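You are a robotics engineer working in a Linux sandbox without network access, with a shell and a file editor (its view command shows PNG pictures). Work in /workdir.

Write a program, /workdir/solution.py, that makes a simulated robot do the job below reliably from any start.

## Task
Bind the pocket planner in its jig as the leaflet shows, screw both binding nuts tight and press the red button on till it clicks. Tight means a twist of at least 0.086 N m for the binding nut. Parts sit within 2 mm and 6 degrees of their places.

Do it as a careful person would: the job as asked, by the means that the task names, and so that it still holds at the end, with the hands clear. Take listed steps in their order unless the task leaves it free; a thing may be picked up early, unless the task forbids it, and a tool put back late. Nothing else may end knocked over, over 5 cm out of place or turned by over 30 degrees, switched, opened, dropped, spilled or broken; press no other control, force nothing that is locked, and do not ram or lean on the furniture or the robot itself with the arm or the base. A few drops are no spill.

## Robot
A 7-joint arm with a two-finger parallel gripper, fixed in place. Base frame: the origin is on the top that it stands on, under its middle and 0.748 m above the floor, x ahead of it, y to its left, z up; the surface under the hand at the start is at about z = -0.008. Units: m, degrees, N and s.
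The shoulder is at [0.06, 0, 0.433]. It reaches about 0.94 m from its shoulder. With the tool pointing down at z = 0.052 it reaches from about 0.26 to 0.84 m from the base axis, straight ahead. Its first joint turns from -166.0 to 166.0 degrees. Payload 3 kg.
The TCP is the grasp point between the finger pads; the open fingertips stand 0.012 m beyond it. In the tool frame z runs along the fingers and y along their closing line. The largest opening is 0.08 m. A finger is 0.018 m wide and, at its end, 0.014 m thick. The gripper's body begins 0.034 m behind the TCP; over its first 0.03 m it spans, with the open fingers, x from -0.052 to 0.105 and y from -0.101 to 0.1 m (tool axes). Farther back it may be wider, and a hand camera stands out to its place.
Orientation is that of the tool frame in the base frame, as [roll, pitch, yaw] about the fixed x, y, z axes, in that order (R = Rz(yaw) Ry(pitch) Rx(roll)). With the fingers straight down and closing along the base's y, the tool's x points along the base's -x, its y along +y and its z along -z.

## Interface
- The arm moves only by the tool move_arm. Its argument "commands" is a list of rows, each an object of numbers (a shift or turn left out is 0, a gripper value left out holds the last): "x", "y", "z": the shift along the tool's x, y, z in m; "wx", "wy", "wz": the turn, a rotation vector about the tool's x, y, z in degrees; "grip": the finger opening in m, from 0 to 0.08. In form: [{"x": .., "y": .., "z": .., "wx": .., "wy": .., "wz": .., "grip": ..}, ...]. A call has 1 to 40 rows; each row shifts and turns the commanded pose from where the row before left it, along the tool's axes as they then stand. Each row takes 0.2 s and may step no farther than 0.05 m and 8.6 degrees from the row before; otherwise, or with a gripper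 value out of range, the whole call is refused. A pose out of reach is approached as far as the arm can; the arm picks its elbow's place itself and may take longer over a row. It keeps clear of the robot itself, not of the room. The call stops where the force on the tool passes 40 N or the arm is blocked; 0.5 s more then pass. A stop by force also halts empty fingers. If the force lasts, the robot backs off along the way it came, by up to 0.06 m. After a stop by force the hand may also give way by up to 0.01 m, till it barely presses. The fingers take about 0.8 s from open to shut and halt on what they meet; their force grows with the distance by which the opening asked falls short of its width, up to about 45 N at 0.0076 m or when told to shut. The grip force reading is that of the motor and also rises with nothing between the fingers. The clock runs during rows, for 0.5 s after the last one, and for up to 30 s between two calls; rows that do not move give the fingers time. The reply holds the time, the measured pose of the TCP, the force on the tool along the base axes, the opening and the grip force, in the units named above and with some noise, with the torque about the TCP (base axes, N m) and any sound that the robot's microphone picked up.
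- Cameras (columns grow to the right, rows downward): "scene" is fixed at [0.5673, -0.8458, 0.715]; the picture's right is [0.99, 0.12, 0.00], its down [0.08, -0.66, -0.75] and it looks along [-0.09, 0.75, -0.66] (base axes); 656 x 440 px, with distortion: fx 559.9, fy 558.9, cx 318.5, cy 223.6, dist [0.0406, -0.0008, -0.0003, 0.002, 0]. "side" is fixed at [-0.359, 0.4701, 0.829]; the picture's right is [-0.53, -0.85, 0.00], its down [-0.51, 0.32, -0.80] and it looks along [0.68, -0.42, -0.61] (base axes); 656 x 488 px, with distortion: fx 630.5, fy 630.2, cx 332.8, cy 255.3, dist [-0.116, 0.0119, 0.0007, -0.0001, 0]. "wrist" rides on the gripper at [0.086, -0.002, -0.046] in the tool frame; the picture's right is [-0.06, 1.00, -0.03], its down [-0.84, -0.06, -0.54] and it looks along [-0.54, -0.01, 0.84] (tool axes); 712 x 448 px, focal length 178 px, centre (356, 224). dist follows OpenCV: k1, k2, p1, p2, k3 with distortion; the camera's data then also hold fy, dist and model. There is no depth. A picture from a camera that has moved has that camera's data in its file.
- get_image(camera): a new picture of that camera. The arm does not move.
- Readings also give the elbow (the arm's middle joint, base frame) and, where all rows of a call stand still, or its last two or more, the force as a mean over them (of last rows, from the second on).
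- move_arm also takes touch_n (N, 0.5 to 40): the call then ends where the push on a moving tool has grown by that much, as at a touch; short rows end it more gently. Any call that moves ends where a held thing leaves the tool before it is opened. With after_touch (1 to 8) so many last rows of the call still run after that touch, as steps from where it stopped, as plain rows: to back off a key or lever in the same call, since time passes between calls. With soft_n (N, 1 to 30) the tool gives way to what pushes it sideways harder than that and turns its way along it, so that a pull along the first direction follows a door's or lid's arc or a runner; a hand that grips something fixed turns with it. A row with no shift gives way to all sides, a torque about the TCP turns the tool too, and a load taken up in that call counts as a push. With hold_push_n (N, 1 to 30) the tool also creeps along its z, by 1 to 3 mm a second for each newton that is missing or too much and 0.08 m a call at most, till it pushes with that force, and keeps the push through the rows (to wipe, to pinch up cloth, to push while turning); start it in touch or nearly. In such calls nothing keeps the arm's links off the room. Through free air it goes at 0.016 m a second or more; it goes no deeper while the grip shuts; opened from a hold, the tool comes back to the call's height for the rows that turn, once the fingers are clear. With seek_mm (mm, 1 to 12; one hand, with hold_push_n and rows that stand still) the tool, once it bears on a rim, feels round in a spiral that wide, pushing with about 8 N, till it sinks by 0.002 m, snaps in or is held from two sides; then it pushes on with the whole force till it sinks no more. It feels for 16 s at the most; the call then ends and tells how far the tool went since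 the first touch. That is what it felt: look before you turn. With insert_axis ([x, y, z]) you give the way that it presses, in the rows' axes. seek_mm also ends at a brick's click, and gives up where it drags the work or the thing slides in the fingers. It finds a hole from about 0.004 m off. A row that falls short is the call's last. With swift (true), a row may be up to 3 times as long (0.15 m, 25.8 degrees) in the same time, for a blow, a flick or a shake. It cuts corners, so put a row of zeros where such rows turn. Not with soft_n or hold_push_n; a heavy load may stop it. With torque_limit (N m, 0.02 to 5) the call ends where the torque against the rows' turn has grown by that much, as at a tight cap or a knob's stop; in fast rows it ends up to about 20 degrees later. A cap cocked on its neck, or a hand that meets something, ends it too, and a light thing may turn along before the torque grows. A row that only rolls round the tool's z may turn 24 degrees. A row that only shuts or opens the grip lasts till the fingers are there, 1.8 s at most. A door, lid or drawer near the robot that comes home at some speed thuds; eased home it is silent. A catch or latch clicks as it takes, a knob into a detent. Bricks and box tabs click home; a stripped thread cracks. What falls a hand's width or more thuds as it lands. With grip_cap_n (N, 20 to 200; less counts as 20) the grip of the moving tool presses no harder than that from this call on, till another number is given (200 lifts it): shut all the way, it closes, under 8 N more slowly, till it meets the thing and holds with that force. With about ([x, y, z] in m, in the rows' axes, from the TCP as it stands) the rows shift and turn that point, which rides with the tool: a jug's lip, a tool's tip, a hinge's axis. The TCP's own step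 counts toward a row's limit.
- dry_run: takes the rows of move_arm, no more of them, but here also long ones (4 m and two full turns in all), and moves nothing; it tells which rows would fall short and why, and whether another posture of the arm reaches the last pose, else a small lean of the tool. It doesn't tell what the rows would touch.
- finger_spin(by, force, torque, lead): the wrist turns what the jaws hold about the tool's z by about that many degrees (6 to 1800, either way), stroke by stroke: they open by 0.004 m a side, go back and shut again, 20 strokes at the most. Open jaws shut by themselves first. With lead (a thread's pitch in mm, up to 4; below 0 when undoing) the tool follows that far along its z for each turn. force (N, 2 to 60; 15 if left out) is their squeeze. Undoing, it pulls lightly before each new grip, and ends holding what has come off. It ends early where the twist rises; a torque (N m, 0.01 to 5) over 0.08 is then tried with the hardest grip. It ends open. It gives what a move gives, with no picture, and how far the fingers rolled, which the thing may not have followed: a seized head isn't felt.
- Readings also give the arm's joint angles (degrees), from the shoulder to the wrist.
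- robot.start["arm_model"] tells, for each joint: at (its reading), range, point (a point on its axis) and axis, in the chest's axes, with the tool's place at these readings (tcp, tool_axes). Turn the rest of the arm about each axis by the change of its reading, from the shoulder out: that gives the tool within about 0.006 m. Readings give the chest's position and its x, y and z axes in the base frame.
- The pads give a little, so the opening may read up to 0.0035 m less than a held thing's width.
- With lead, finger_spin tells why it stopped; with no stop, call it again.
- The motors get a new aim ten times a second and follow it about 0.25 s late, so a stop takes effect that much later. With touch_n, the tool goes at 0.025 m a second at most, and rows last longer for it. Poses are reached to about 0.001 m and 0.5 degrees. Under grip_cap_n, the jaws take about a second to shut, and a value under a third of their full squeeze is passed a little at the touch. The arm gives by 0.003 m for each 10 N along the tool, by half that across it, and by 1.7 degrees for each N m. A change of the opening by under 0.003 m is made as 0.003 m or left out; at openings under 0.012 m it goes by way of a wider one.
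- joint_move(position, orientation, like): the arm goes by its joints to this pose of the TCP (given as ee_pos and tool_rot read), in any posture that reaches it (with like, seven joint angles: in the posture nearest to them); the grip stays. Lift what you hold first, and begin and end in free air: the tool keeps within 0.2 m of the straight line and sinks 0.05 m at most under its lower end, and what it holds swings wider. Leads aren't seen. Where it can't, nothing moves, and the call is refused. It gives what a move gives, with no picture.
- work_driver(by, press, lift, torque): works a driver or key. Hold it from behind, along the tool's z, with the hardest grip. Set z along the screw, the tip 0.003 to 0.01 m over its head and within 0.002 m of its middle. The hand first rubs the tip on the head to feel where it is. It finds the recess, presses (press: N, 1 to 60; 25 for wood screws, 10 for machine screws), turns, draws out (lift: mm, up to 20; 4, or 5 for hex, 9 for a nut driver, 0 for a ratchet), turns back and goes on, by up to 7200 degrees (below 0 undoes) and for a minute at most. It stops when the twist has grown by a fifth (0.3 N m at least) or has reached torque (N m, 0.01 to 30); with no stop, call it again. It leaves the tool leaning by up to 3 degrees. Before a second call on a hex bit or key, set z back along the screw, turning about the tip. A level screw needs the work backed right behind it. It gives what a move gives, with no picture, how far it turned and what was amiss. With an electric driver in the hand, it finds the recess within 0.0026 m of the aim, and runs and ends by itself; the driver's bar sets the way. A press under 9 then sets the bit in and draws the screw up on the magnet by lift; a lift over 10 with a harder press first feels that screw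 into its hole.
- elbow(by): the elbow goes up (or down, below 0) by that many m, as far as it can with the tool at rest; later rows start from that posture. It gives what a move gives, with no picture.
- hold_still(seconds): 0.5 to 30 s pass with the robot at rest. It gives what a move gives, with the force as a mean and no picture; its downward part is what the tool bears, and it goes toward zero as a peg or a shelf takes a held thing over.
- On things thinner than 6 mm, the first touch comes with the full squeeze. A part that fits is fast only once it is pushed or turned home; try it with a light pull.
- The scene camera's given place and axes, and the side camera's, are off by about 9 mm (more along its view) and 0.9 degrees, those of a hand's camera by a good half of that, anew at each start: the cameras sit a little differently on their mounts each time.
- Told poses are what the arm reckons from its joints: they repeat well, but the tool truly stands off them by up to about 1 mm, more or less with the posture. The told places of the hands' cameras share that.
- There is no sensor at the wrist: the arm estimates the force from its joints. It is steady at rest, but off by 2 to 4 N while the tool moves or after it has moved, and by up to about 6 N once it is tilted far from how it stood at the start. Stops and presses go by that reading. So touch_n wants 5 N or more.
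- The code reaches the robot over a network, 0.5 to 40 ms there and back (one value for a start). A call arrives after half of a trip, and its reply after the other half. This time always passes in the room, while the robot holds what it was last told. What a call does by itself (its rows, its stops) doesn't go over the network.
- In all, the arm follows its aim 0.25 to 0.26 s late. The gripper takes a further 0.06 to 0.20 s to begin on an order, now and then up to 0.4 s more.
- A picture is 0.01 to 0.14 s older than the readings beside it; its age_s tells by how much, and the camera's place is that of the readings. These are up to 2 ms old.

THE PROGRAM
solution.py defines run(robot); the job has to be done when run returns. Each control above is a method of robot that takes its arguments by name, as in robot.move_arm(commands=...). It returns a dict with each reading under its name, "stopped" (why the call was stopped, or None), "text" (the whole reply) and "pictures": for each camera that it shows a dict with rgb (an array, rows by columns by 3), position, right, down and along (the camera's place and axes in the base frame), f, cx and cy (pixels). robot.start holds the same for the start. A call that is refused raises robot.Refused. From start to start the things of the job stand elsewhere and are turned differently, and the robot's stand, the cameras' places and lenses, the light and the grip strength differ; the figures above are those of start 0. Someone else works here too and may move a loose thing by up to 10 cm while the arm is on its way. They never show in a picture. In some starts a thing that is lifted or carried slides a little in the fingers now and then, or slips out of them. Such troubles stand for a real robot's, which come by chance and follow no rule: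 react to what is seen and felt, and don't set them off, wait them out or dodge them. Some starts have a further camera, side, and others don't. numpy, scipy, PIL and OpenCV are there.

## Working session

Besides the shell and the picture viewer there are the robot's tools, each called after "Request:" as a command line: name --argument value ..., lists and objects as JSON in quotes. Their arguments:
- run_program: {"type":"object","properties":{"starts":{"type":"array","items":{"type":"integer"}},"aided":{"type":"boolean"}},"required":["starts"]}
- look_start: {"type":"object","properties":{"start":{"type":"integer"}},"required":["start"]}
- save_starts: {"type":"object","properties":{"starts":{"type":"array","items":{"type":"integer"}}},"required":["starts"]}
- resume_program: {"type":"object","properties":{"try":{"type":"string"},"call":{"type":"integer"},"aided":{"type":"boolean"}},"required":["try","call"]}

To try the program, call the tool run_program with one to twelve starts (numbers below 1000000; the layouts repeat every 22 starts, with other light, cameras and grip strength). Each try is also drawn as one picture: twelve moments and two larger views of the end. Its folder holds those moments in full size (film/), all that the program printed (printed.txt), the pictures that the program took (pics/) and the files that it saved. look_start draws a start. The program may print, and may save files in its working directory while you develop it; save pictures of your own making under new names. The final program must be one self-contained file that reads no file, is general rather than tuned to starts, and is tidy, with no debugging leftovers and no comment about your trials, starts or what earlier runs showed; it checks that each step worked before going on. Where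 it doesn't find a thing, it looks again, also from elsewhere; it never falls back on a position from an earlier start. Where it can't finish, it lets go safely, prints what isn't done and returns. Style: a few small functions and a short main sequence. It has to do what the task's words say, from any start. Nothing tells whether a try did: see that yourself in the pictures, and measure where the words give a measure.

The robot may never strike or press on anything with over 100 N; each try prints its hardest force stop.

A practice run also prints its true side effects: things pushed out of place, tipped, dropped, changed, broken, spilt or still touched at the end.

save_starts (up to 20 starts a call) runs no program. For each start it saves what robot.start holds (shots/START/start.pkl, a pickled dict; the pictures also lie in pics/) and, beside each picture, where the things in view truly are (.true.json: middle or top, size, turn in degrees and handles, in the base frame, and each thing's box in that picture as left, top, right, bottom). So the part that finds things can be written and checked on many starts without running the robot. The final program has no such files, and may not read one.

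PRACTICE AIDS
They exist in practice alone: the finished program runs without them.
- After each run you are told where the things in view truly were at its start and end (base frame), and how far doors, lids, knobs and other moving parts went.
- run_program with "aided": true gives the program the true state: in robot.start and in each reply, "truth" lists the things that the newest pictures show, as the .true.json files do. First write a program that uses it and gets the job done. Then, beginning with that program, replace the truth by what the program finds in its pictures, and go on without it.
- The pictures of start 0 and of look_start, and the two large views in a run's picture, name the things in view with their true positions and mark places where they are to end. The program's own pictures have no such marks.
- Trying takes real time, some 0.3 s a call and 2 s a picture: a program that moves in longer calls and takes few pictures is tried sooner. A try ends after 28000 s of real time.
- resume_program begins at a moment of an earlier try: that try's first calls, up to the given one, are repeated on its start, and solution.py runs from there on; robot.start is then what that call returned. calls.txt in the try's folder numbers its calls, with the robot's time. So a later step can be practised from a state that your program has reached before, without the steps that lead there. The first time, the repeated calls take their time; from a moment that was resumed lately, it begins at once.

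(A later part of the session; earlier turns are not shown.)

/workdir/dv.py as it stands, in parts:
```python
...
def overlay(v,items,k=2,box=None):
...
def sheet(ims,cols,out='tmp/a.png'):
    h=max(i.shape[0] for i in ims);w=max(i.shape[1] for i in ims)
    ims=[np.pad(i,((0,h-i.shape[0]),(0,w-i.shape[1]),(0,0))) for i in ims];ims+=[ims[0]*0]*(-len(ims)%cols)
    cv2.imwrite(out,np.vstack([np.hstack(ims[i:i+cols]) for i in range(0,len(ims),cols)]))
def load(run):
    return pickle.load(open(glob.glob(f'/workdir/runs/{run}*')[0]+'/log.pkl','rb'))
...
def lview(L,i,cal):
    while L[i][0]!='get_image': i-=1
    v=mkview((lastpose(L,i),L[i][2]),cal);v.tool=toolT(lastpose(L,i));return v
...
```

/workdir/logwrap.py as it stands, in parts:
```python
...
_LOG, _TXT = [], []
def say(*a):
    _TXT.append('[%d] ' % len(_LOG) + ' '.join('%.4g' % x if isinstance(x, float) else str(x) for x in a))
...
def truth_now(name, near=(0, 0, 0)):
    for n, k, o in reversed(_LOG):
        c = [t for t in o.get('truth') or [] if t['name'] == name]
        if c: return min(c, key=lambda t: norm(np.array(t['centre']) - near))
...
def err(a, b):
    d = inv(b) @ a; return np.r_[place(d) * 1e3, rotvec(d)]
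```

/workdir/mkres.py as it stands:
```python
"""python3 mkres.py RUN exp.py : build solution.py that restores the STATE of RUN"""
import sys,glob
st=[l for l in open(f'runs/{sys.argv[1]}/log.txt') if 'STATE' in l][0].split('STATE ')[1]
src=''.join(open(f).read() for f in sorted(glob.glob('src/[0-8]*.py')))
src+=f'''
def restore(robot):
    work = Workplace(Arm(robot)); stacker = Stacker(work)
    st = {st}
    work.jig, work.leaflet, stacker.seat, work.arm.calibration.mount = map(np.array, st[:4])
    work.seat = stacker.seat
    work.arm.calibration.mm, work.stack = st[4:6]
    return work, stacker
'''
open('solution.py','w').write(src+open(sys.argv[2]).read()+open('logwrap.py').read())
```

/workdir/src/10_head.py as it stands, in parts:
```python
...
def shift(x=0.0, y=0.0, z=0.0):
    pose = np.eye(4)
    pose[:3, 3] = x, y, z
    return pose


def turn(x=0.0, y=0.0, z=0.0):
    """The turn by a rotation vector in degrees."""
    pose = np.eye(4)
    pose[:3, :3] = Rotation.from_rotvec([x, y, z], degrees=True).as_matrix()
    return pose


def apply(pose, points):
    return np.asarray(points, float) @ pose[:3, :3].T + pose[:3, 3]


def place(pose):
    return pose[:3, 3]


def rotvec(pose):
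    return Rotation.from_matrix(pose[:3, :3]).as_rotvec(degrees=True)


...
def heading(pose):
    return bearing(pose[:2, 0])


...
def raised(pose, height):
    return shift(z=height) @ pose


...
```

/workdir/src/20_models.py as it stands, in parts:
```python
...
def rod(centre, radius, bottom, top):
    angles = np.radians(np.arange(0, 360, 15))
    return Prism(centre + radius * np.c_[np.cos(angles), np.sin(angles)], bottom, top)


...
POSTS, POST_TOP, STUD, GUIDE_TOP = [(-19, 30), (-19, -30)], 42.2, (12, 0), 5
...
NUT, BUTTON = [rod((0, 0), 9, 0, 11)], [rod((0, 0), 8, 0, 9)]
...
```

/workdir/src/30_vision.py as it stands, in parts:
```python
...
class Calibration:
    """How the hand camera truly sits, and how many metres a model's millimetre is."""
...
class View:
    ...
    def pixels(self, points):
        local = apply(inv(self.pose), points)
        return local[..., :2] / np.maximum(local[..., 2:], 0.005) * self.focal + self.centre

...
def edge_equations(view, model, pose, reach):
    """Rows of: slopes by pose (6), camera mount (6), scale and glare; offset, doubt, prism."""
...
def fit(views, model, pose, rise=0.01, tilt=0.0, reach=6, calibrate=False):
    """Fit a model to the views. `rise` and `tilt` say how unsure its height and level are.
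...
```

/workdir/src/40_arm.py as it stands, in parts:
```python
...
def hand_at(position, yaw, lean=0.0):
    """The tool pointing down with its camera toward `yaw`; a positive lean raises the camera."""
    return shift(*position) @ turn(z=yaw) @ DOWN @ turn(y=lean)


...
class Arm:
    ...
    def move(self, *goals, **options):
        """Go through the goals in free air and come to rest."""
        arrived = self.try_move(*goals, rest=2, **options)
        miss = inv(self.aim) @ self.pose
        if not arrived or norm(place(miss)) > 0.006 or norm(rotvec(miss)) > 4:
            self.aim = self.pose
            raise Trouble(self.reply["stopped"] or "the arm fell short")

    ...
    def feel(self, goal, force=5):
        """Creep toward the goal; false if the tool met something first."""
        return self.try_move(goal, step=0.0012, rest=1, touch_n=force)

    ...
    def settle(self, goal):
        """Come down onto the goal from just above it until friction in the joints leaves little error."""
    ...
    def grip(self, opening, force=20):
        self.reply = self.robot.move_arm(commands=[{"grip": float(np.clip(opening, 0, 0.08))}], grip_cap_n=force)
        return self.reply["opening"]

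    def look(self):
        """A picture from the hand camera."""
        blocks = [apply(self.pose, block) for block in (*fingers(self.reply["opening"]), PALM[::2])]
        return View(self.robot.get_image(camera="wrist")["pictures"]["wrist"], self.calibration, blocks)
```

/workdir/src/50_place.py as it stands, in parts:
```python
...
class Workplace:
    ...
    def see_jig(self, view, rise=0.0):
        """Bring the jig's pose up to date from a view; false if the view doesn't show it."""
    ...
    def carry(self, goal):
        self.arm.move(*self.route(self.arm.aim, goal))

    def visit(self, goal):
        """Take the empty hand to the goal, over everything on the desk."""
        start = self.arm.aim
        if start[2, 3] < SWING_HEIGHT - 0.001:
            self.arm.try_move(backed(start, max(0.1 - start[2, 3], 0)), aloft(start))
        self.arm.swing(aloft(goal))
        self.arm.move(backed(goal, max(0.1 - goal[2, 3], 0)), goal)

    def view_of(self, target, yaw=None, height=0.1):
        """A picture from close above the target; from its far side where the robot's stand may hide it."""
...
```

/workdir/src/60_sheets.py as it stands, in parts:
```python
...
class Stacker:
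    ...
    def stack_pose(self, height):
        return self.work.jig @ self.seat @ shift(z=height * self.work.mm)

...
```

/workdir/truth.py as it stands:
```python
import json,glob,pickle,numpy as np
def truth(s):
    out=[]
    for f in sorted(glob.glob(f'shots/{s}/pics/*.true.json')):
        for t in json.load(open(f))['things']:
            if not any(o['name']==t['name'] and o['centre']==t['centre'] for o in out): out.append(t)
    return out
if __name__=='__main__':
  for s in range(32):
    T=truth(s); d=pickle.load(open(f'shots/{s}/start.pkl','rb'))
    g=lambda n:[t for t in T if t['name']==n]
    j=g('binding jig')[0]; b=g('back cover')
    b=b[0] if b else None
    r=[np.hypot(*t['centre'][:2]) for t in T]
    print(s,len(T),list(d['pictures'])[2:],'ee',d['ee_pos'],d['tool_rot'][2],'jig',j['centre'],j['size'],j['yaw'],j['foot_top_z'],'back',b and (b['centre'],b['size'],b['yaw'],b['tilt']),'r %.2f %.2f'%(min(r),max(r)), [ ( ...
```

View /workdir/tmp/a.png

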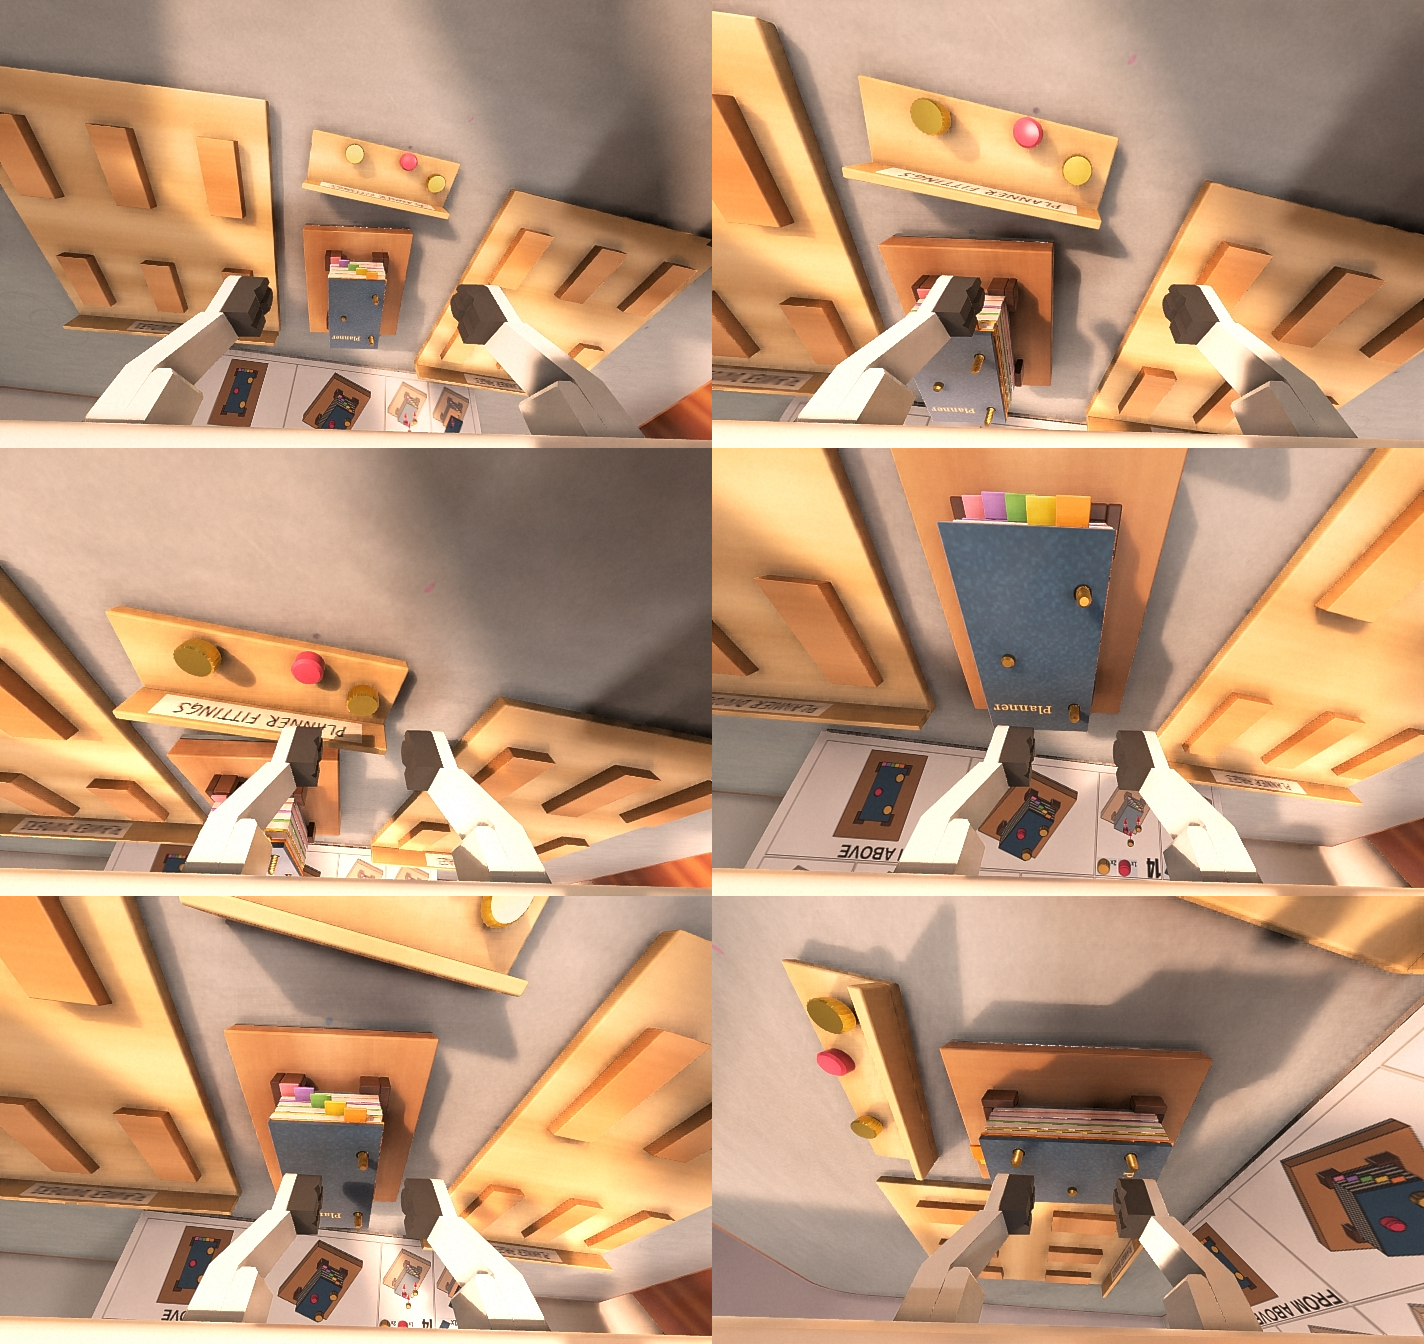

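```bash
cd /workdir && cat > e4.py <<'E'
def take(work, model, guess, yaw):
    arm, mm = work.arm, work.mm
    arm.grip(0.034)
    views = [work.view_of(guess, yaw, 0.06)]
    f = fit(views, model, guess, rise=0.002, reach=4); say('near', err(f.pose, guess), f.body)
    arm.move(hand_at(place(f.pose) + [0, 0, 0.045], yaw)); views.append(arm.look())
    g = fit(views, model, f.pose, rise=0.01, reach=3); say('hover', err(g.pose, guess), g.body)
    arm.settle(hand_at(place(g.pose) + [0, 0, 0.0145], yaw))
    v = arm.look(); h = fit([v], model, g.pose, rise=0, reach=3); say('down', err(h.pose, guess), h.body)
    held = inv(arm.pose) @ g.pose
    say('grip', arm.grip(0) / mm, place(held) * 1e3)
    return held
def run(robot):
    work, st = restore(robot); arm = work.arm; mm = work.mm
    yaw = heading(work.jig) - 90
    for model, guess, spot, z in (NUT, shift(0.33, 0.243, 0.005), POSTS[0], POST_TOP), (NUT, shift(0.408, 0.241, 0.005), POSTS[1], POST_TOP), (BUTTON, shift(0.361, 0.233, 0.005), STUD, 37):
        held = take(work, model, guess, yaw)
        top = apply(st.stack_pose(z + 4), np.array([*spot, 0]) * mm)
        work.carry(hand_at(top + [0, 0, 0.015], yaw) @ shift(*-place(held)))
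        v = arm.look(); f = fit([v], model, arm.pose @ held, rise=0.001, reach=4); say('held', place(inv(arm.pose) @ f.pose) * 1e3, f.body)
        work.see_jig(v)
        top = apply(st.stack_pose(z + 4), np.array([*spot, 0]) * mm)
        arm.settle(hand_at(top, yaw) @ shift(*-place(held)))
        arm.feel(raised(arm.aim, -0.015))
        say('touch at', ((arm.pose @ held)[2, 3] - work.jig[2, 3]) / mm)
        arm.look()
        if model is NUT:
            for _ in range(4):
                arm.reply = robot.finger_spin(by=1800, force=15, torque=0.12, lead=0.8); arm.aim = arm.pose
                say(arm.reply['text'][:1500].replace('\n', ' | '))
                say('now at', ((arm.pose @ held)[2, 3] - work.jig[2, 3]) / mm)
                if arm.reply['stopped']: break
        else:
            arm.feel(raised(arm.aim, -0.015), 30)
            say(arm.reply['text'][:1500].replace('\n', ' | '))
            say('now at', ((arm.pose @ held)[2, 3] - work.jig[2, 3]) / mm)
            arm.grip(0.03)
        arm.move(raised(arm.aim, 0.03)); arm.look()
        say([ (t['name'], t['centre'], t['tilt']) for t in _LOG[-1][2]['truth'] if t['name'] in ('binding nut', 'cover button', 'front cover')])
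        work.see_jig(work.view_of(work.jig, yaw))
E
python3 mkres.py 015_start9 e4.py
```

```text
(no output)
```

Request:
resume_program --try "015_start9" --call 439 --aided true

```text
start 9: the program ran to its end; ended at 1024 s after 78 calls; force stops 1, the hardest at 40 N; side effects: none; picture: runs/017_start9/film.png
truly, at the start (base frame, m): binding jig middle [0.362, 0.383, 0.012], turned 16.0 degrees; back cover middle [0.201, 0.297, 0.032], turned -147.0 degrees; page block middle [0.019, 0.421, 0.015], turned 15.0 degrees; pink divider middle [0.661, 0.475, 0.013], turned -154.0 degrees; page block middle [0.106, 0.425, 0.015], turned 5.0 degrees; purple divider middle [0.517, 0.302, 0.013], turned -164.0 degrees; page block middle [0.187, 0.434, 0.015], turned -167.0 degrees; green divider middle [0.49, 0.44, 0.013], turned -171.0 degrees; page block middle [0.025, 0.283, 0.015], turned -157.0 degrees; yellow divider middle [0.573, 0.453, 0.013], turned -160.0 degrees; page block middle [0.688, 0.34, 0.015], turned 162.0 degrees; orange divider middle [0.609, 0.312, 0.013], turned 160.0 degrees; front cover middle [0.116, 0.289, 0.016], turned 19.0 degrees; binding nut middle [0.33, 0.243, 0.01], turned -111.0 degrees; binding nut middle [0.408, 0.241, 0.01], turned -118.0 degrees; cover button middle [0.361, 0.233, 0.009], turned 73.0 degrees
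truly, at the end (base frame, m): binding jig middle [0.362, 0.383, 0.012], turned 16.0 degrees; back cover middle [0.362, 0.383, 0.042], turned 16.0 degrees; page block middle [0.361, 0.383, 0.043], turned 16.0 degrees; pink divider middle [0.363, 0.38, 0.03], turned 16.0 degrees; page block middle [0.362, 0.383, 0.032], turned 16.0 degrees; purple divider middle [0.363, 0.379, 0.035], turned 15.0 degrees; page block middle [0.362, 0.383, 0.027], turned 16.0 degrees; green divider middle [0.362, 0.379, 0.04], turned 16.0 degrees; page block middle [0.362, 0.383, 0.048], turned 16.0 degrees; yellow divider middle [0.362, 0.38, 0.045], turned 16.0 degrees; page block middle [0.362, 0.383, 0.038], turned 15.0 degrees; orange divider middle [0.362, 0.379, 0.051], turned 16.0 degrees; front cover middle [0.361, 0.383, 0.054], turned 16.0 degrees; binding nut middle [0.337, 0.405, 0.059], turned -22.0 degrees; binding nut middle [0.352, 0.351, 0.059], turned -31.0 degrees; cover button middle [0.372, 0.386, 0.058], turned 74.0 degrees
```

```bash
cd /workdir && grep -v settle runs/017*/log.txt | sed -E 's/chest position.*chest axes[^|]*//; s/elbow: [^|]*\|//' | cut -c1-800
```

```text
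[6] near [ 0.41  0.39 -1.77  0.    0.    0.  ] 0.875
[8] hover [-0.6   0.67 -1.87  0.    0.   -1.62] 0.7727
[11] down [-0.86  1.55 -1.87  0.    0.    2.8 ] 0.7857
[12] grip 17.2 [ 0.29  0.21 14.57]
[14] held [-2.4   1.39 14.77] 0.6667
[14]     jig [-0.19  0.59  0.    0.09] 0.985 0
[16]    STOP move_arm stopped in row 10: the force on the tool changed by as much as was asked; the commanded pose now lies on the row's line, as far along as the tool got [-1.6, -1.0, 1.0]
[16] touch at 37.12
[18] clock: 704.7 | ee_pos: [0.3372, 0.4047, 0.0704] | tool_rot: [-179.9, -0.6, 94.6] | ft_force: [1.0, -0.2, 1.6] | mean force: [0.93, -0.25, 1.43] | wrist_torque: [-0.15, 0.1, -0.13] | opening: 0.026 | gripper_force: 0.0 | joint angles: [74.9, 37.8, -13.4, 131.5, 38.1, 13.9, 112.5] |  | fingers rolled: 1090.0 | strokes: 7
[18] now at 35.3
[19] clock: 771.9 | ee_pos: [0.3375, 0.4047, 0.0689] | tool_rot: [179.4, -0.6, 93.0] | ft_force: [0.5, -1.1, 1.8] | mean force: [0.49, -1.04, 1.81] | wrist_torque: [0.03, 0.27, -0.3] | opening: 0.0252 | gripper_force: 0.0 | joint angles: [76.1, 38.3, -14.1, 131.4, 39.7, 13.3, 113.1] |  | fingers rolled: 1080.0 | strokes: 7
[19] now at 33.69
[20]    STOP finger_spin the twist at the wrist rose to the torque asked for [-0.4, 0.2, 3.0]
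[20] clock: 806.1 | ee_pos: [0.3379, 0.4047, 0.0679] | tool_rot: [-180.0, 1.1, -134.3] | ft_force: [-0.4, 0.2, 3.0] | mean force: [-0.53, 0.15, 3.01] | wrist_torque: [-0.08, -0.04, -0.09] | opening: 0.0252 | gripper_force: 0.0 | joint angles: [51.1, 36.5, 2.6, 133.8, -11.0, 8.8, 18.3] |  | fingers rolled: 271.0 | strokes: 4 | stopped: the twist at the wrist rose to the torque asked for
[20] now at 32.6
[22] [('front cover', [0.362, 0.383, 0.054], 0), ('binding nut', [0.338, 0.405, 0.059], 0), ('binding nut', [0.408, 0.241, 0.01], 0), ('cover button', [0.361, 0.233, 0.009], 0)]
[26]     jig [-0.04 -0.41  0.   -0.09] 0.9947 0
[31] near [ 0.37  0.69 -1.88  0.    0.   -0.  ] 0.9583
[33] hover [ 0.06  0.64 -1.11  0.    0.    7.53] 0.803
[36] down [ 0.03  1.11 -1.11  0.    0.    7.76] 0.7381
[37] grip 17.2 [-0.16 -0.19 15.11]
[39] held [ 1.19  0.3  14.41] 0.5
[39]     jig [-0.13 -0.62  0.    0.05] 0.8684 0.9048
[43]    STOP move_arm stopped in row 9: the force on the tool changed by as much as was asked; the commanded pose now lies on the row's line, as far along as the tool got [1.5, -0.6, 3.3]
[43] touch at 37.83
[45] clock: 889.6 | ee_pos: [0.3524, 0.3513, 0.0714] | tool_rot: [179.9, -0.5, 85.0] | ft_force: [-0.5, -0.5, 2.5] | mean force: [-0.57, -0.33, 2.6] | wrist_torque: [-0.04, -0.05, -0.23] | opening: 0.026 | gripper_force: 0.1 | joint angles: [73.6, 36.1, -14.9, 136.4, 48.3, 11.8, 108.8] |  | fingers rolled: 1100.0 | strokes: 7
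[45] now at 35.79
[46] clock: 957.2 | ee_pos: [0.3524, 0.3509, 0.0689] | tool_rot: [179.8, -0.3, 84.2] | ft_force: [-1.9, 0.1, 0.8] | mean force: [-1.86, 0.31, 0.77] | wrist_torque: [-0.14, -0.28, -0.12] | opening: 0.026 | gripper_force: 0.1 | joint angles: [73.6, 36.5, -14.9, 136.2, 48.6, 11.7, 109.5] |  | fingers rolled: 1080.0 | strokes: 7
[46] now at 33.1
[47]    STOP finger_spin the twist at the wrist rose to the torque asked for [-0.1, 0.2, 1.9]
[47] clock: 990.4 | ee_pos: [0.3528, 0.3505, 0.0678] | tool_rot: [180.0, 0.9, -142.8] | ft_force: [-0.1, 0.2, 1.9] | mean force: [-0.15, 0.28, 1.89] | wrist_torque: [-0.07, -0.1, 0.02] | opening: 0.0262 | gripper_force: 0.0 | joint angles: [49.5, 34.3, 0.1, 140.1, -3.4, 4.7, 15.8] |  | fingers rolled: 249.0 | strokes: 4 | stopped: the twist at the wrist rose to the torque asked for
[47] now at 31.93
[49] [('front cover', [0.362, 0.383, 0.054], 0), ('binding nut', [0.337, 0.405, 0.059], 0), ('binding nut', [0.353, 0.351, 0.059], 0), ('cover button', [0.361, 0.233, 0.009], 0)]
[53]     jig [ 0.38  0.64  0.   -0.05] 0.9893 0
[58] near [-0.43  0.3  -0.33  0.    0.   -0.  ] 0.8333
[60] hover [-0.64  0.64 -2.02  0.    0.    1.  ] 0.7812
[63] down [-1.35  2.13 -2.02  0.    0.   -3.69] 0.7073
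[64] grip 15.05 [-0.19 -0.27 14.72]
[66] held [-2.6   0.71 15.68] 0.65
[66]     jig [-0.34 -0.62  0.   -0.  ] 0.9716 0.1
[70]    STOP move_arm stopped in row 9: the force on the tool changed by as much as was asked; the commanded pose now lies on the row's line, as far along as the tool got [-1.7, -0.9, 1.9]
[70] touch at 32.99
[72]    STOP move_arm stopped in row 11: the force on the tool passed its limit at 40 N (the readings are from after the stop); the commanded pose is now the measured one [-3.6, -2.1, 5.0]
[72] clock: 1017.4 | ee_pos: [0.3723, 0.3863, 0.0666] | tool_rot: [179.9, -0.1, -74.5] | ft_force: [-3.6, -2.1, 5.0] | wrist_torque: [0.02, -0.29, 0.06] | opening: 0.014 | gripper_force: 19.0 | joint angles: [39.8, 37.7, 7.6, 131.3, -22.2, 12.3, -37.9] |  joints allow a turn about the tool's z of: [220.0, -200.0] | | heard: snap | stops so far: 1, the hardest at 40 N | stopped in row 11: the force on the tool passed its limit at 40 N (the readings are from after the stop); the commanded pose is now the measured one
[72] now at 31.05
[75] [('front cover', [0.361, 0.383, 0.054], 0), ('binding nut', [0.337, 0.405, 0.059], 0), ('binding nut', [0.352, 0.351, 0.059], 0), ('cover button', [0.372, 0.386, 0.058], 0)]
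[79]     jig [ 0.28  0.38  0.   -0.05] 0.984 0
```

```bash
cd /workdir && sed -i "s/if 'sound' in o\['text'\].lower(): say('   SOUND', .*/if o.get('heard'): say('   SOUND', o['heard'])/" logwrap.py && grep -n SOUND logwrap.py; cat >> dv.py <<'E'
def state(run):
    st=eval([l for l in open(glob.glob(f'/workdir/runs/{run}*')[0]+'/log.txt') if 'STATE' in l][0].split('STATE ')[1])
    c=Calibration();c.mount=np.array(st[3]);c.mm=st[4];return c,np.array(st[0])
def crop(v,p,k=5,w=56):
    u=v.pixels(np.array(p));im=cv2.resize(v.rgb[...,::-1],None,fx=k,fy=k,interpolation=cv2.INTER_CUBIC)
    return cv2.getRectSubPix(im,(w*k,w*k),tuple(np.round(u*k)+.5))
E
python3 - <<'E'
from dv import *
c,J=state('015_start9');L=load('017');ims=[]
print(c.mm,place(c.mount),rotvec(c.mount))
for i,p,m in (5,(.33,.243,.0045),NUT),(7,(.33,.243,.0045),NUT),(10,(.33,.243,.0045),NUT),(57,(.361,.233,.0045),BUTTON),(62,(.361,.233,.0045),BUTTON):
    ims.append(overlay(lview(L,i,c),[(m,shift(*p))],5,(280,280)))
for i in 13,16,38,65,70:
    v=lview(L,i,c);ims.append(crop(v,place(v.tool)-[0,0,.011]))
for i,p in (21,(.338,.405,.059)),(25,(.338,.405,.059)),(48,(.353,.351,.059)),(74,(.372,.386,.058)),(78,(.36,.38,.058)):
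    ims.append(crop(lview(L,i,c),p))
sheet(ims,5)
print([k for k in L[71][2]],L[71][2]['heard'],[k for k in L[19][2]])
E
cat > e4.py <<'E'
def run(robot):
    work, st = restore(robot); arm = work.arm; mm = work.mm
    home = arm.pose
    def spin(**k):
        arm.move(home)
        arm.reply = r = robot.finger_spin(**k); arm.aim = arm.pose
        say(k, r['fingers rolled'], r['strokes'], r['clock'], np.round(r['joint angles']), heading(arm.pose) - heading(home))
        arm.look()
        say([(t['name'][-3:], t['yaw']) for t in _LOG[-1][2]['truth'] if t['name'] in ('binding nut', 'binding jig')])
    for t in 0.086, 0.1, 0.12, 0.15: spin(by=-30, torque=t, force=40)
    spin(by=-150, torque=0.3, force=40)
    spin(by=120, torque=0.12, lead=0.8)
    for t in 0.12, 0.16, 0.2, 0.3, 0.4, 0.6: spin(by=150, torque=t, lead=0.8)
E
python3 mkres.py 015_start9 e4.py; sed -n 1,3p runs/017*/calls.txt; grep finger runs/017*/calls.txt; ls runs/ | tail -2
```

```text
17:            if o.get('heard'): say('   SOUND', o['heard'])
0.0009301610901893164 [0.    0.004 0.004] [-0.347 -0.728 -0.041]
['stopped', 'text', 'clock', 'ee_pos', 'tool_rot', 'ft_force', 'wrist_torque', 'opening', 'gripper_force', 'joint angles', 'elbow', "joints allow a turn about the tool's z of", 'chest position', 'chest axes', 'heard', 'stops so far', 'stopped in row 11', 'truth', 'pictures'] snap ['stopped', 'text', 'clock', 'ee_pos', 'tool_rot', 'ft_force', 'mean force', 'wrist_torque', 'opening', 'gripper_force', 'joint angles', 'elbow', 'chest position', 'chest axes', 'fingers rolled', 'strokes', 'truth', 'pictures']
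1 13.2 s joint_move
2 14.1 s move_arm
3 14.1 s get_image
456 704.7 s finger_spin
457 771.9 s finger_spin
458 806.1 s finger_spin
483 889.6 s finger_spin
484 957.2 s finger_spin
485 990.4 s finger_spin
016_start9
017_start9
```

View /workdir/tmp/a.png

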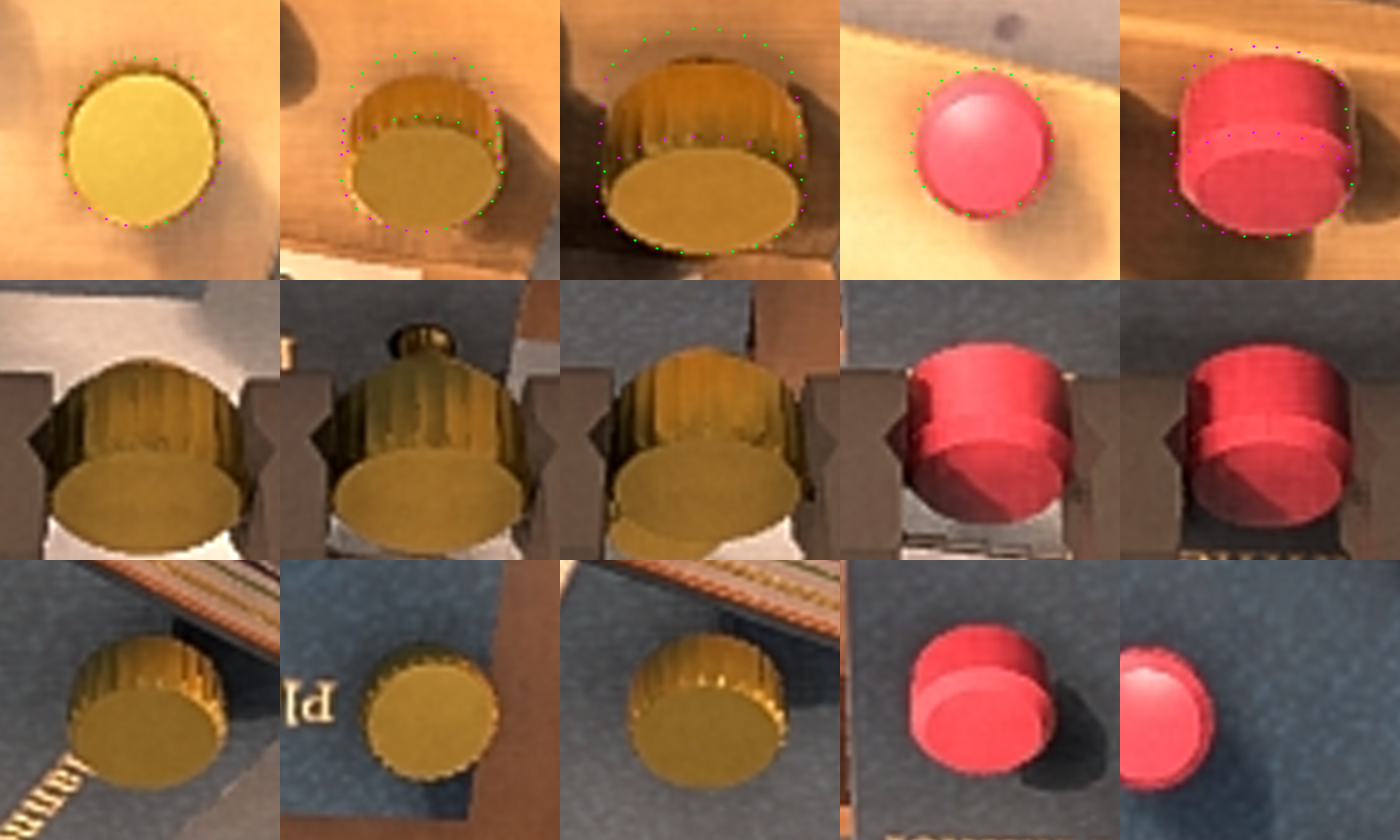

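Request:
resume_program --try "017_start9" --call 458 --aided true

```text
start 9: the program ran to its end; ended at 986 s after 36 calls; force stops 0; side effects: the hand isn't clear of pl block0; picture: runs/018_start9/film.png
truly, at the start (base frame, m): binding jig middle [0.362, 0.383, 0.012], turned 16.0 degrees; back cover middle [0.201, 0.297, 0.032], turned -147.0 degrees; page block middle [0.019, 0.421, 0.015], turned 15.0 degrees; pink divider middle [0.661, 0.475, 0.013], turned -154.0 degrees; page block middle [0.106, 0.425, 0.015], turned 5.0 degrees; purple divider middle [0.517, 0.302, 0.013], turned -164.0 degrees; page block middle [0.187, 0.434, 0.015], turned -167.0 degrees; green divider middle [0.49, 0.44, 0.013], turned -171.0 degrees; page block middle [0.025, 0.283, 0.015], turned -157.0 degrees; yellow divider middle [0.573, 0.453, 0.013], turned -160.0 degrees; page block middle [0.688, 0.34, 0.015], turned 162.0 degrees; orange divider middle [0.609, 0.312, 0.013], turned 160.0 degrees; front cover middle [0.116, 0.289, 0.016], turned 19.0 degrees; binding nut middle [0.33, 0.243, 0.01], turned -111.0 degrees; binding nut middle [0.408, 0.241, 0.01], turned -118.0 degrees; cover button middle [0.361, 0.233, 0.009], turned 73.0 degrees
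truly, at the end (base frame, m): binding jig middle [0.362, 0.383, 0.012], turned 16.0 degrees; back cover middle [0.362, 0.383, 0.042], turned 15.0 degrees; page block middle [0.362, 0.383, 0.043], turned 14.0 degrees; pink divider middle [0.363, 0.38, 0.03], turned 15.0 degrees; page block middle [0.362, 0.383, 0.032], turned 15.0 degrees; purple divider middle [0.364, 0.379, 0.035], turned 14.0 degrees; page block middle [0.362, 0.383, 0.027], turned 15.0 degrees; green divider middle [0.363, 0.379, 0.04], turned 14.0 degrees; page block middle [0.362, 0.383, 0.048], turned 14.0 degrees; yellow divider middle [0.363, 0.379, 0.045], turned 14.0 degrees; page block middle [0.363, 0.383, 0.038], turned 14.0 degrees; orange divider middle [0.363, 0.379, 0.051], turned 14.0 degrees; front cover middle [0.362, 0.383, 0.054], turned 14.0 degrees; binding nut middle [0.338, 0.405, 0.059], turned -48.0 degrees; binding nut middle [0.408, 0.241, 0.01], turned -118.0 degrees; cover button middle [0.361, 0.233, 0.009], turned 73.0 degrees
```

```bash
cd /workdir && cut -c1-220 runs/018*/log.txt; python3 - <<'E'
from dv import *
c,J=state('015_start9');L=load('017')
def cost(model,sets):
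    tot=0;n=0;out=[]
    for idx,p in sets:
        vs=[lview(L,i,c) for i in idx]
        if p is None: p=place(vs[0].tool)-[0,0,.0145]
        f=fit(vs,model,shift(*p),reach=3,rise=.01 if len(idx)>1 else .0005)
        r=np.vstack([edge_equations(v,model,f.pose,2) for v in vs]);o=np.nan_to_num(r[:,14],nan=2)
        tot+=np.log(1+(o/.4)**2).sum();n+=len(o);out.append(np.r_[(place(f.pose)-p)*1e3,f.body].round(2))
    return tot/n,out
N=[((5,7,10),(.33,.243,.0045)),((30,32,35),(.408,.241,.0045)),((21,25),(.338,.405,.054)),((13,),None),((38,),None)]
res=sorted((cost([rod((0,0),r,b,t),rod((0,0),r2,11,11)] if t<11 else [rod((0,0),r,b,t)],N)[0],r,b,t,r2) for r in (8.4,8.6,8.8) for b in (2.5,3,3.5) for t,r2 in((11,0),(10.4,8.3)))
print(res[:4]);_,r,b,t,r2=[x for x in res if x[3]==11][0];print(cost([rod((0,0),r,b,t)],N))
B=[((57,59,62),(.361,.233,.0045)),((74,78),(.372,.386,.054)),((65,),None)]
res=sorted((cost([rod((0,0),r,b,t),rod((0,0),r2,9,9)],B)[0],r,b,t,r2) for r in (7.7,7.9) for b in (0,) for t in (6.6,7,7.4) for r2 in (6.2,6.5,6.8))
print(res[:4]);_,r,b,t,r2=res[0];print(cost([rod((0,0),r,b,t),rod((0,0),r2,9,9)],B))
E
```

```text
[3]    STOP finger_spin the twist at the wrist rose to the torque asked for [-0.8, -0.2, 3.5]
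[3] {'by': -30, 'torque': 0.086, 'force': 40} -1 2 818.6 [ 51.  37.   3. 134. -12.   9.  17.] 2.1
[4] [('jig', 16.0), ('nut', -19.0), ('nut', -118.0)]
[6]    STOP finger_spin the twist at the wrist rose to the torque asked for [-2.3, -0.3, 1.4]
[6] {'by': -30, 'torque': 0.1, 'force': 40} -2 2 831.4 [ 50.  37.   4. 134. -14.   9.  13.] 7.7
[7] [('jig', 16.0), ('nut', -13.0), ('nut', -118.0)]
[9] {'by': -30, 'torque': 0.12, 'force': 40} -30 2 845.6 [ 45.  37.   6. 133. -23.  10.  -2.] 29
[10] [('jig', 16.0), ('nut', 8.0), ('nut', -118.0)]
[12] {'by': -30, 'torque': 0.15, 'force': 40} -30 1 852.8 [ 45.  37.   6. 133. -23.  10.  -3.] 30.1
[13] [('jig', 16.0), ('nut', 38.0), ('nut', -118.0)]
[15] {'by': -150, 'torque': 0.3, 'force': 40} -150 2 862.2 [ 22.  42.  25. 129. -58.  20. -98.] 149.9
[16] [('jig', 16.0), ('nut', -173.0), ('nut', -118.0)]
[18] {'by': 120, 'torque': 0.12, 'lead': 0.8} 120 2 874.5 [ 72.  38. -11. 132.  35.  11. 103.] 240.2
[19] [('jig', 16.0), ('nut', 71.0), ('nut', -118.0)]
[21]    STOP finger_spin the twist at the wrist rose to the torque asked for [-1.8, -0.2, 1.2]
[21] {'by': 150, 'torque': 0.12, 'lead': 0.8} 83 3 892.5 [ 69.  37.  -9. 133.  27.  11.  86.] 263.8
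[22] [('jig', 16.0), ('nut', -28.0), ('nut', -118.0)]
[24]    STOP finger_spin the twist at the wrist rose to the torque asked for [-2.8, -2.2, 1.4]
[24] {'by': 150, 'torque': 0.16, 'lead': 0.8} 2 2 907.2 [ 54.  37.   1. 134.  -6.   9.  28.] -13.2
[25] [('jig', 16.0), ('nut', -35.0), ('nut', -118.0)]
[27]    STOP finger_spin the twist at the wrist rose to the torque asked for [-1.8, -0.3, 1.9]
[27] {'by': 150, 'torque': 0.2, 'lead': 0.8} 140 4 932 [ 56.  36.  -1. 134.   0.   8.  36.] -26.2
[28] [('jig', 16.0), ('nut', -45.0), ('nut', -118.0)]
[30] {'by': 150, 'torque': 0.3, 'lead': 0.8} 150 3 950 [ 57.  36.  -1. 134.   2.   8.  38.] -29.7
[31] [('jig', 16.0), ('nut', -46.0), ('nut', -118.0)]
[33] {'by': 150, 'torque': 0.4, 'lead': 0.8} 150 3 968.5 [ 57.  36.  -1. 134.   3.   9.  38.] -29.8
[34] [('jig', 16.0), ('nut', -47.0), ('nut', -118.0)]
[36] {'by': 150, 'torque': 0.6, 'lead': 0.8} 150 3 986 [ 57.  36.  -1. 134.   4.   8.  38.] -30.6
[37] [('jig', 16.0), ('nut', -48.0), ('nut', -118.0)]
[(np.float64(0.8661890775060282), 8.6, 3, 10.4, 8.3), (np.float64(0.8978258973628003), 8.4, 2.5, 10.4, 8.3), (np.float64(0.9257706488564921), 8.8, 3.5, 10.4, 8.3), (np.float64(0.9275672487026554), 8.8, 3, 10.4, 8.3)]
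(np.float64(1.1558282965887308), [array([-0.27, -0.25,  0.35,  0.84]), array([ 0.03,  1.  , -0.05,  0.74]), array([-0.55,  0.09,  0.76,  0.91]), array([-0.96,  1.81, -0.04,  0.7 ]), array([-0.47, -0.27, -0.02,  0.71])])
[(np.float64(0.8214980068032889), 7.9, 0, 7, 6.5), (np.float64(0.9164408228703942), 7.9, 0, 7.4, 6.5), (np.float64(0.9212078956273809), 7.9, 0, 6.6, 6.5), (np.float64(0.9350250297527584), 7.7, 0, 7, 6.5)]
(np.float64(0.8214980068032889), [array([-0.75,  0.55,  0.15,  0.85]), array([-0.06, -0.04,  0.24,  0.78]), array([-0.64,  0.93,  0.36,  0.45])])
```

```bash
cd /workdir
cat > e4.py <<'E'
def run(robot):
    work, st = restore(robot); arm = work.arm; mm = work.mm
    yaw = heading(work.jig) - 90
    arm.grip(0.08)
    work.view_of(work.jig @ shift(0, -0.15, -0.02), yaw, 0.14)
    nut = shift(0.455, 0.2, 0.0)
    for spin in 0, 90, 180, 270:
        work.visit(hand_at(place(nut) + [0, 0, 0.05], yaw + spin)); arm.look()
    work.view_of(nut, yaw, 0.06)
    say(truth_now('binding nut', (.455, .2, 0)))
E
python3 mkres.py 015_start19 e4.py; python3 - <<'E'
from dv import *
from truth import truth
for s in range(22):
    t=truth(s);t=t if isinstance(t,list) else list(t.values())
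    J=[x for x in t if x['name']=='binding jig'][0];T=shift(*J['centre'][:2],J['foot_top_z'][0])@turn(z=J['yaw'])
    print(s,*['%s %s t%d'%(x['name'][-3:],(apply(inv(T),x['centre'])*1e3).round().astype(int),x['tilt']) for x in t if x['name'] in('binding nut','cover button')])
E
```

```text
0 nut [-18 219  13] t0 nut [-83 175  13] t0 ton [-47 203  12] t0
1 nut [ 70 186  13] t0 nut [ -2 200  13] t0 ton [-37 191  12] t0
2 nut [ -24 -160   13] t0 nut [  56 -193   13] t0 ton [   4 -186   12] t0
3 nut [ -38 -161   14] t0 nut [  11 -148   14] t0 ton [  42 -166   13] t0
4 nut [ -43 -160   13] t0 nut [  87 -155    5] t0 ton [  28 -183   12] t0
5 nut [ -26 -193   13] t0 nut [  -1 -168   13] t0 ton [  52 -179   12] t0
6 nut [ -26 -156   14] t0 nut [  60 -137   14] t0 ton [  11 -156   13] t0
7 nut [ -24 -157   14] t0 nut [  49 -135   14] t0 ton [  14 -166   13] t0
8 nut [ -13 -209   14] t0 nut [  64 -198   14] t0 ton [  32 -178   13] t0
9 nut [ -69 -126   13] t0 nut [   5 -149   13] t0 ton [ -42 -144   12] t0
10 nut [ -34 -178   15] t0 nut [  61 -183   15] t0 ton [  30 -179   14] t0
11 nut [   6 -193   14] t0 nut [  46 -177   14] t0 ton [  79 -150   13] t0
12 nut [ -55 -132   13] t0 nut [  46 -150   13] t0 ton [  -3 -142   12] t0
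13 nut [ -67 -162   13] t0 nut [   0 -156   13] t0 ton [  42 -139   12] t0
14 nut [ -66 -138   14] t0 nut [  23 -156   14] t0 ton [ -32 -150   13] t0
15 nut [ -58 -179   14] t0 nut [  24 -202   14] t0 ton [ -22 -185   13] t0
16 nut [ -67 -177    5] t0 nut [  11 -137   13] t0 ton [  48 -153   12] t0
17 nut [ -44 -120   13] t0 nut [  73 -129   13] t0 ton [  66 -180    4] t0
18 nut [  -7 -181   13] t0 nut [  38 -157   13] t0 ton [ 109 -173   12] t0
19 nut [  -3 -142   14] t0 nut [  89 -168    9] t90 ton [  30 -127   13] t0
20 nut [ -30 -162   14] t0 nut [  86 -162   14] t0 ton [  49 -153   13] t0
21 nut [ -37 -171    5] t0 nut [ -85 -124   13] t0 ton [   8 -121   12] t0
```

Request:
resume_program --try "015_start19" --call 550 --aided true

```text
start 19: the program ran to its end; ended at 828 s after 25 calls; force stops 0; side effects: none; picture: runs/019_start19/film.png
truly, at the start (base frame, m): binding jig middle [0.387, 0.378, 0.014], turned -7.0 degrees; back cover middle [0.238, 0.275, 0.034], turned 178.0 degrees; page block middle [0.725, 0.261, 0.015], turned 32.0 degrees; pink divider middle [0.545, 0.251, 0.014], turned 10.0 degrees; page block middle [0.153, 0.407, 0.015], turned 5.0 degrees; purple divider middle [0.639, 0.397, 0.014], turned 149.0 degrees; page block middle [0.245, 0.409, 0.015], turned -168.0 degrees; green divider middle [0.548, 0.399, 0.014], turned 169.0 degrees; page block middle [0.071, 0.262, 0.015], turned -8.0 degrees; yellow divider middle [0.63, 0.256, 0.014], turned 15.0 degrees; page block middle [0.16, 0.266, 0.015], turned 174.0 degrees; orange divider middle [0.721, 0.395, 0.014], turned 156.0 degrees; front cover middle [0.066, 0.4, 0.017], turned -7.0 degrees; binding nut middle [0.367, 0.237, 0.011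], turned -16.0 degrees; binding nut middle [0.455, 0.2, 0.006], turned -3.0 degrees; cover button middle [0.401, 0.248, 0.01], turned -2.0 degrees
truly, at the end (base frame, m): binding jig middle [0.387, 0.378, 0.014], turned -7.0 degrees; back cover middle [0.387, 0.379, 0.046], turned -7.0 degrees; page block middle [0.387, 0.379, 0.051], turned -7.0 degrees; pink divider middle [0.386, 0.374, 0.033], turned -7.0 degrees; page block middle [0.387, 0.379, 0.035], turned -7.0 degrees; purple divider middle [0.386, 0.375, 0.038], turned -7.0 degrees; page block middle [0.387, 0.379, 0.03], turned -7.0 degrees; green divider middle [0.386, 0.375, 0.043], turned -7.0 degrees; page block middle [0.387, 0.379, 0.046], turned -7.0 degrees; yellow divider middle [0.386, 0.375, 0.049], turned -6.0 degrees; page block middle [0.387, 0.378, 0.041], turned -7.0 degrees; orange divider middle [0.387, 0.375, 0.054], turned -7.0 degrees; front cover middle [0.388, 0.379, 0.058], turned -7.0 degrees; binding nut middle [0.367, 0.237, 0.011], turned -16.0 degrees; binding nut middle [0.455, 0.2, 0.006], turned -3.0 degrees; cover button middle [0.401, 0.248, 0.01], turned -2.0 degrees
```

```bash
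cd /workdir && cut -c1-300 runs/019*/log.txt; python3 - <<'E'
from dv import *
c,J=state('015_start19');L=load('019');idx=[i for i in range(len(L)) if L[i][0]=='get_image'];print(idx)
ims=[crop(lview(L,i,c),(.455,.2,.006),4,58) for i in idx]
sheet(ims,3);a=cv2.imread('tmp/a.png');sheet([a,lview(L,idx[0],c).rgb[...,::-1]],2)
E
```

```text
[26] {'name': 'binding nut', 'centre': [0.455, 0.2, 0.006], 'size': [0.018, 0.018, 0.011], 'yaw': -3.0, 'tilt': 90, 'foot_top_z': [-0.006, 0.017]}
[5, 9, 13, 17, 21, 25]
```

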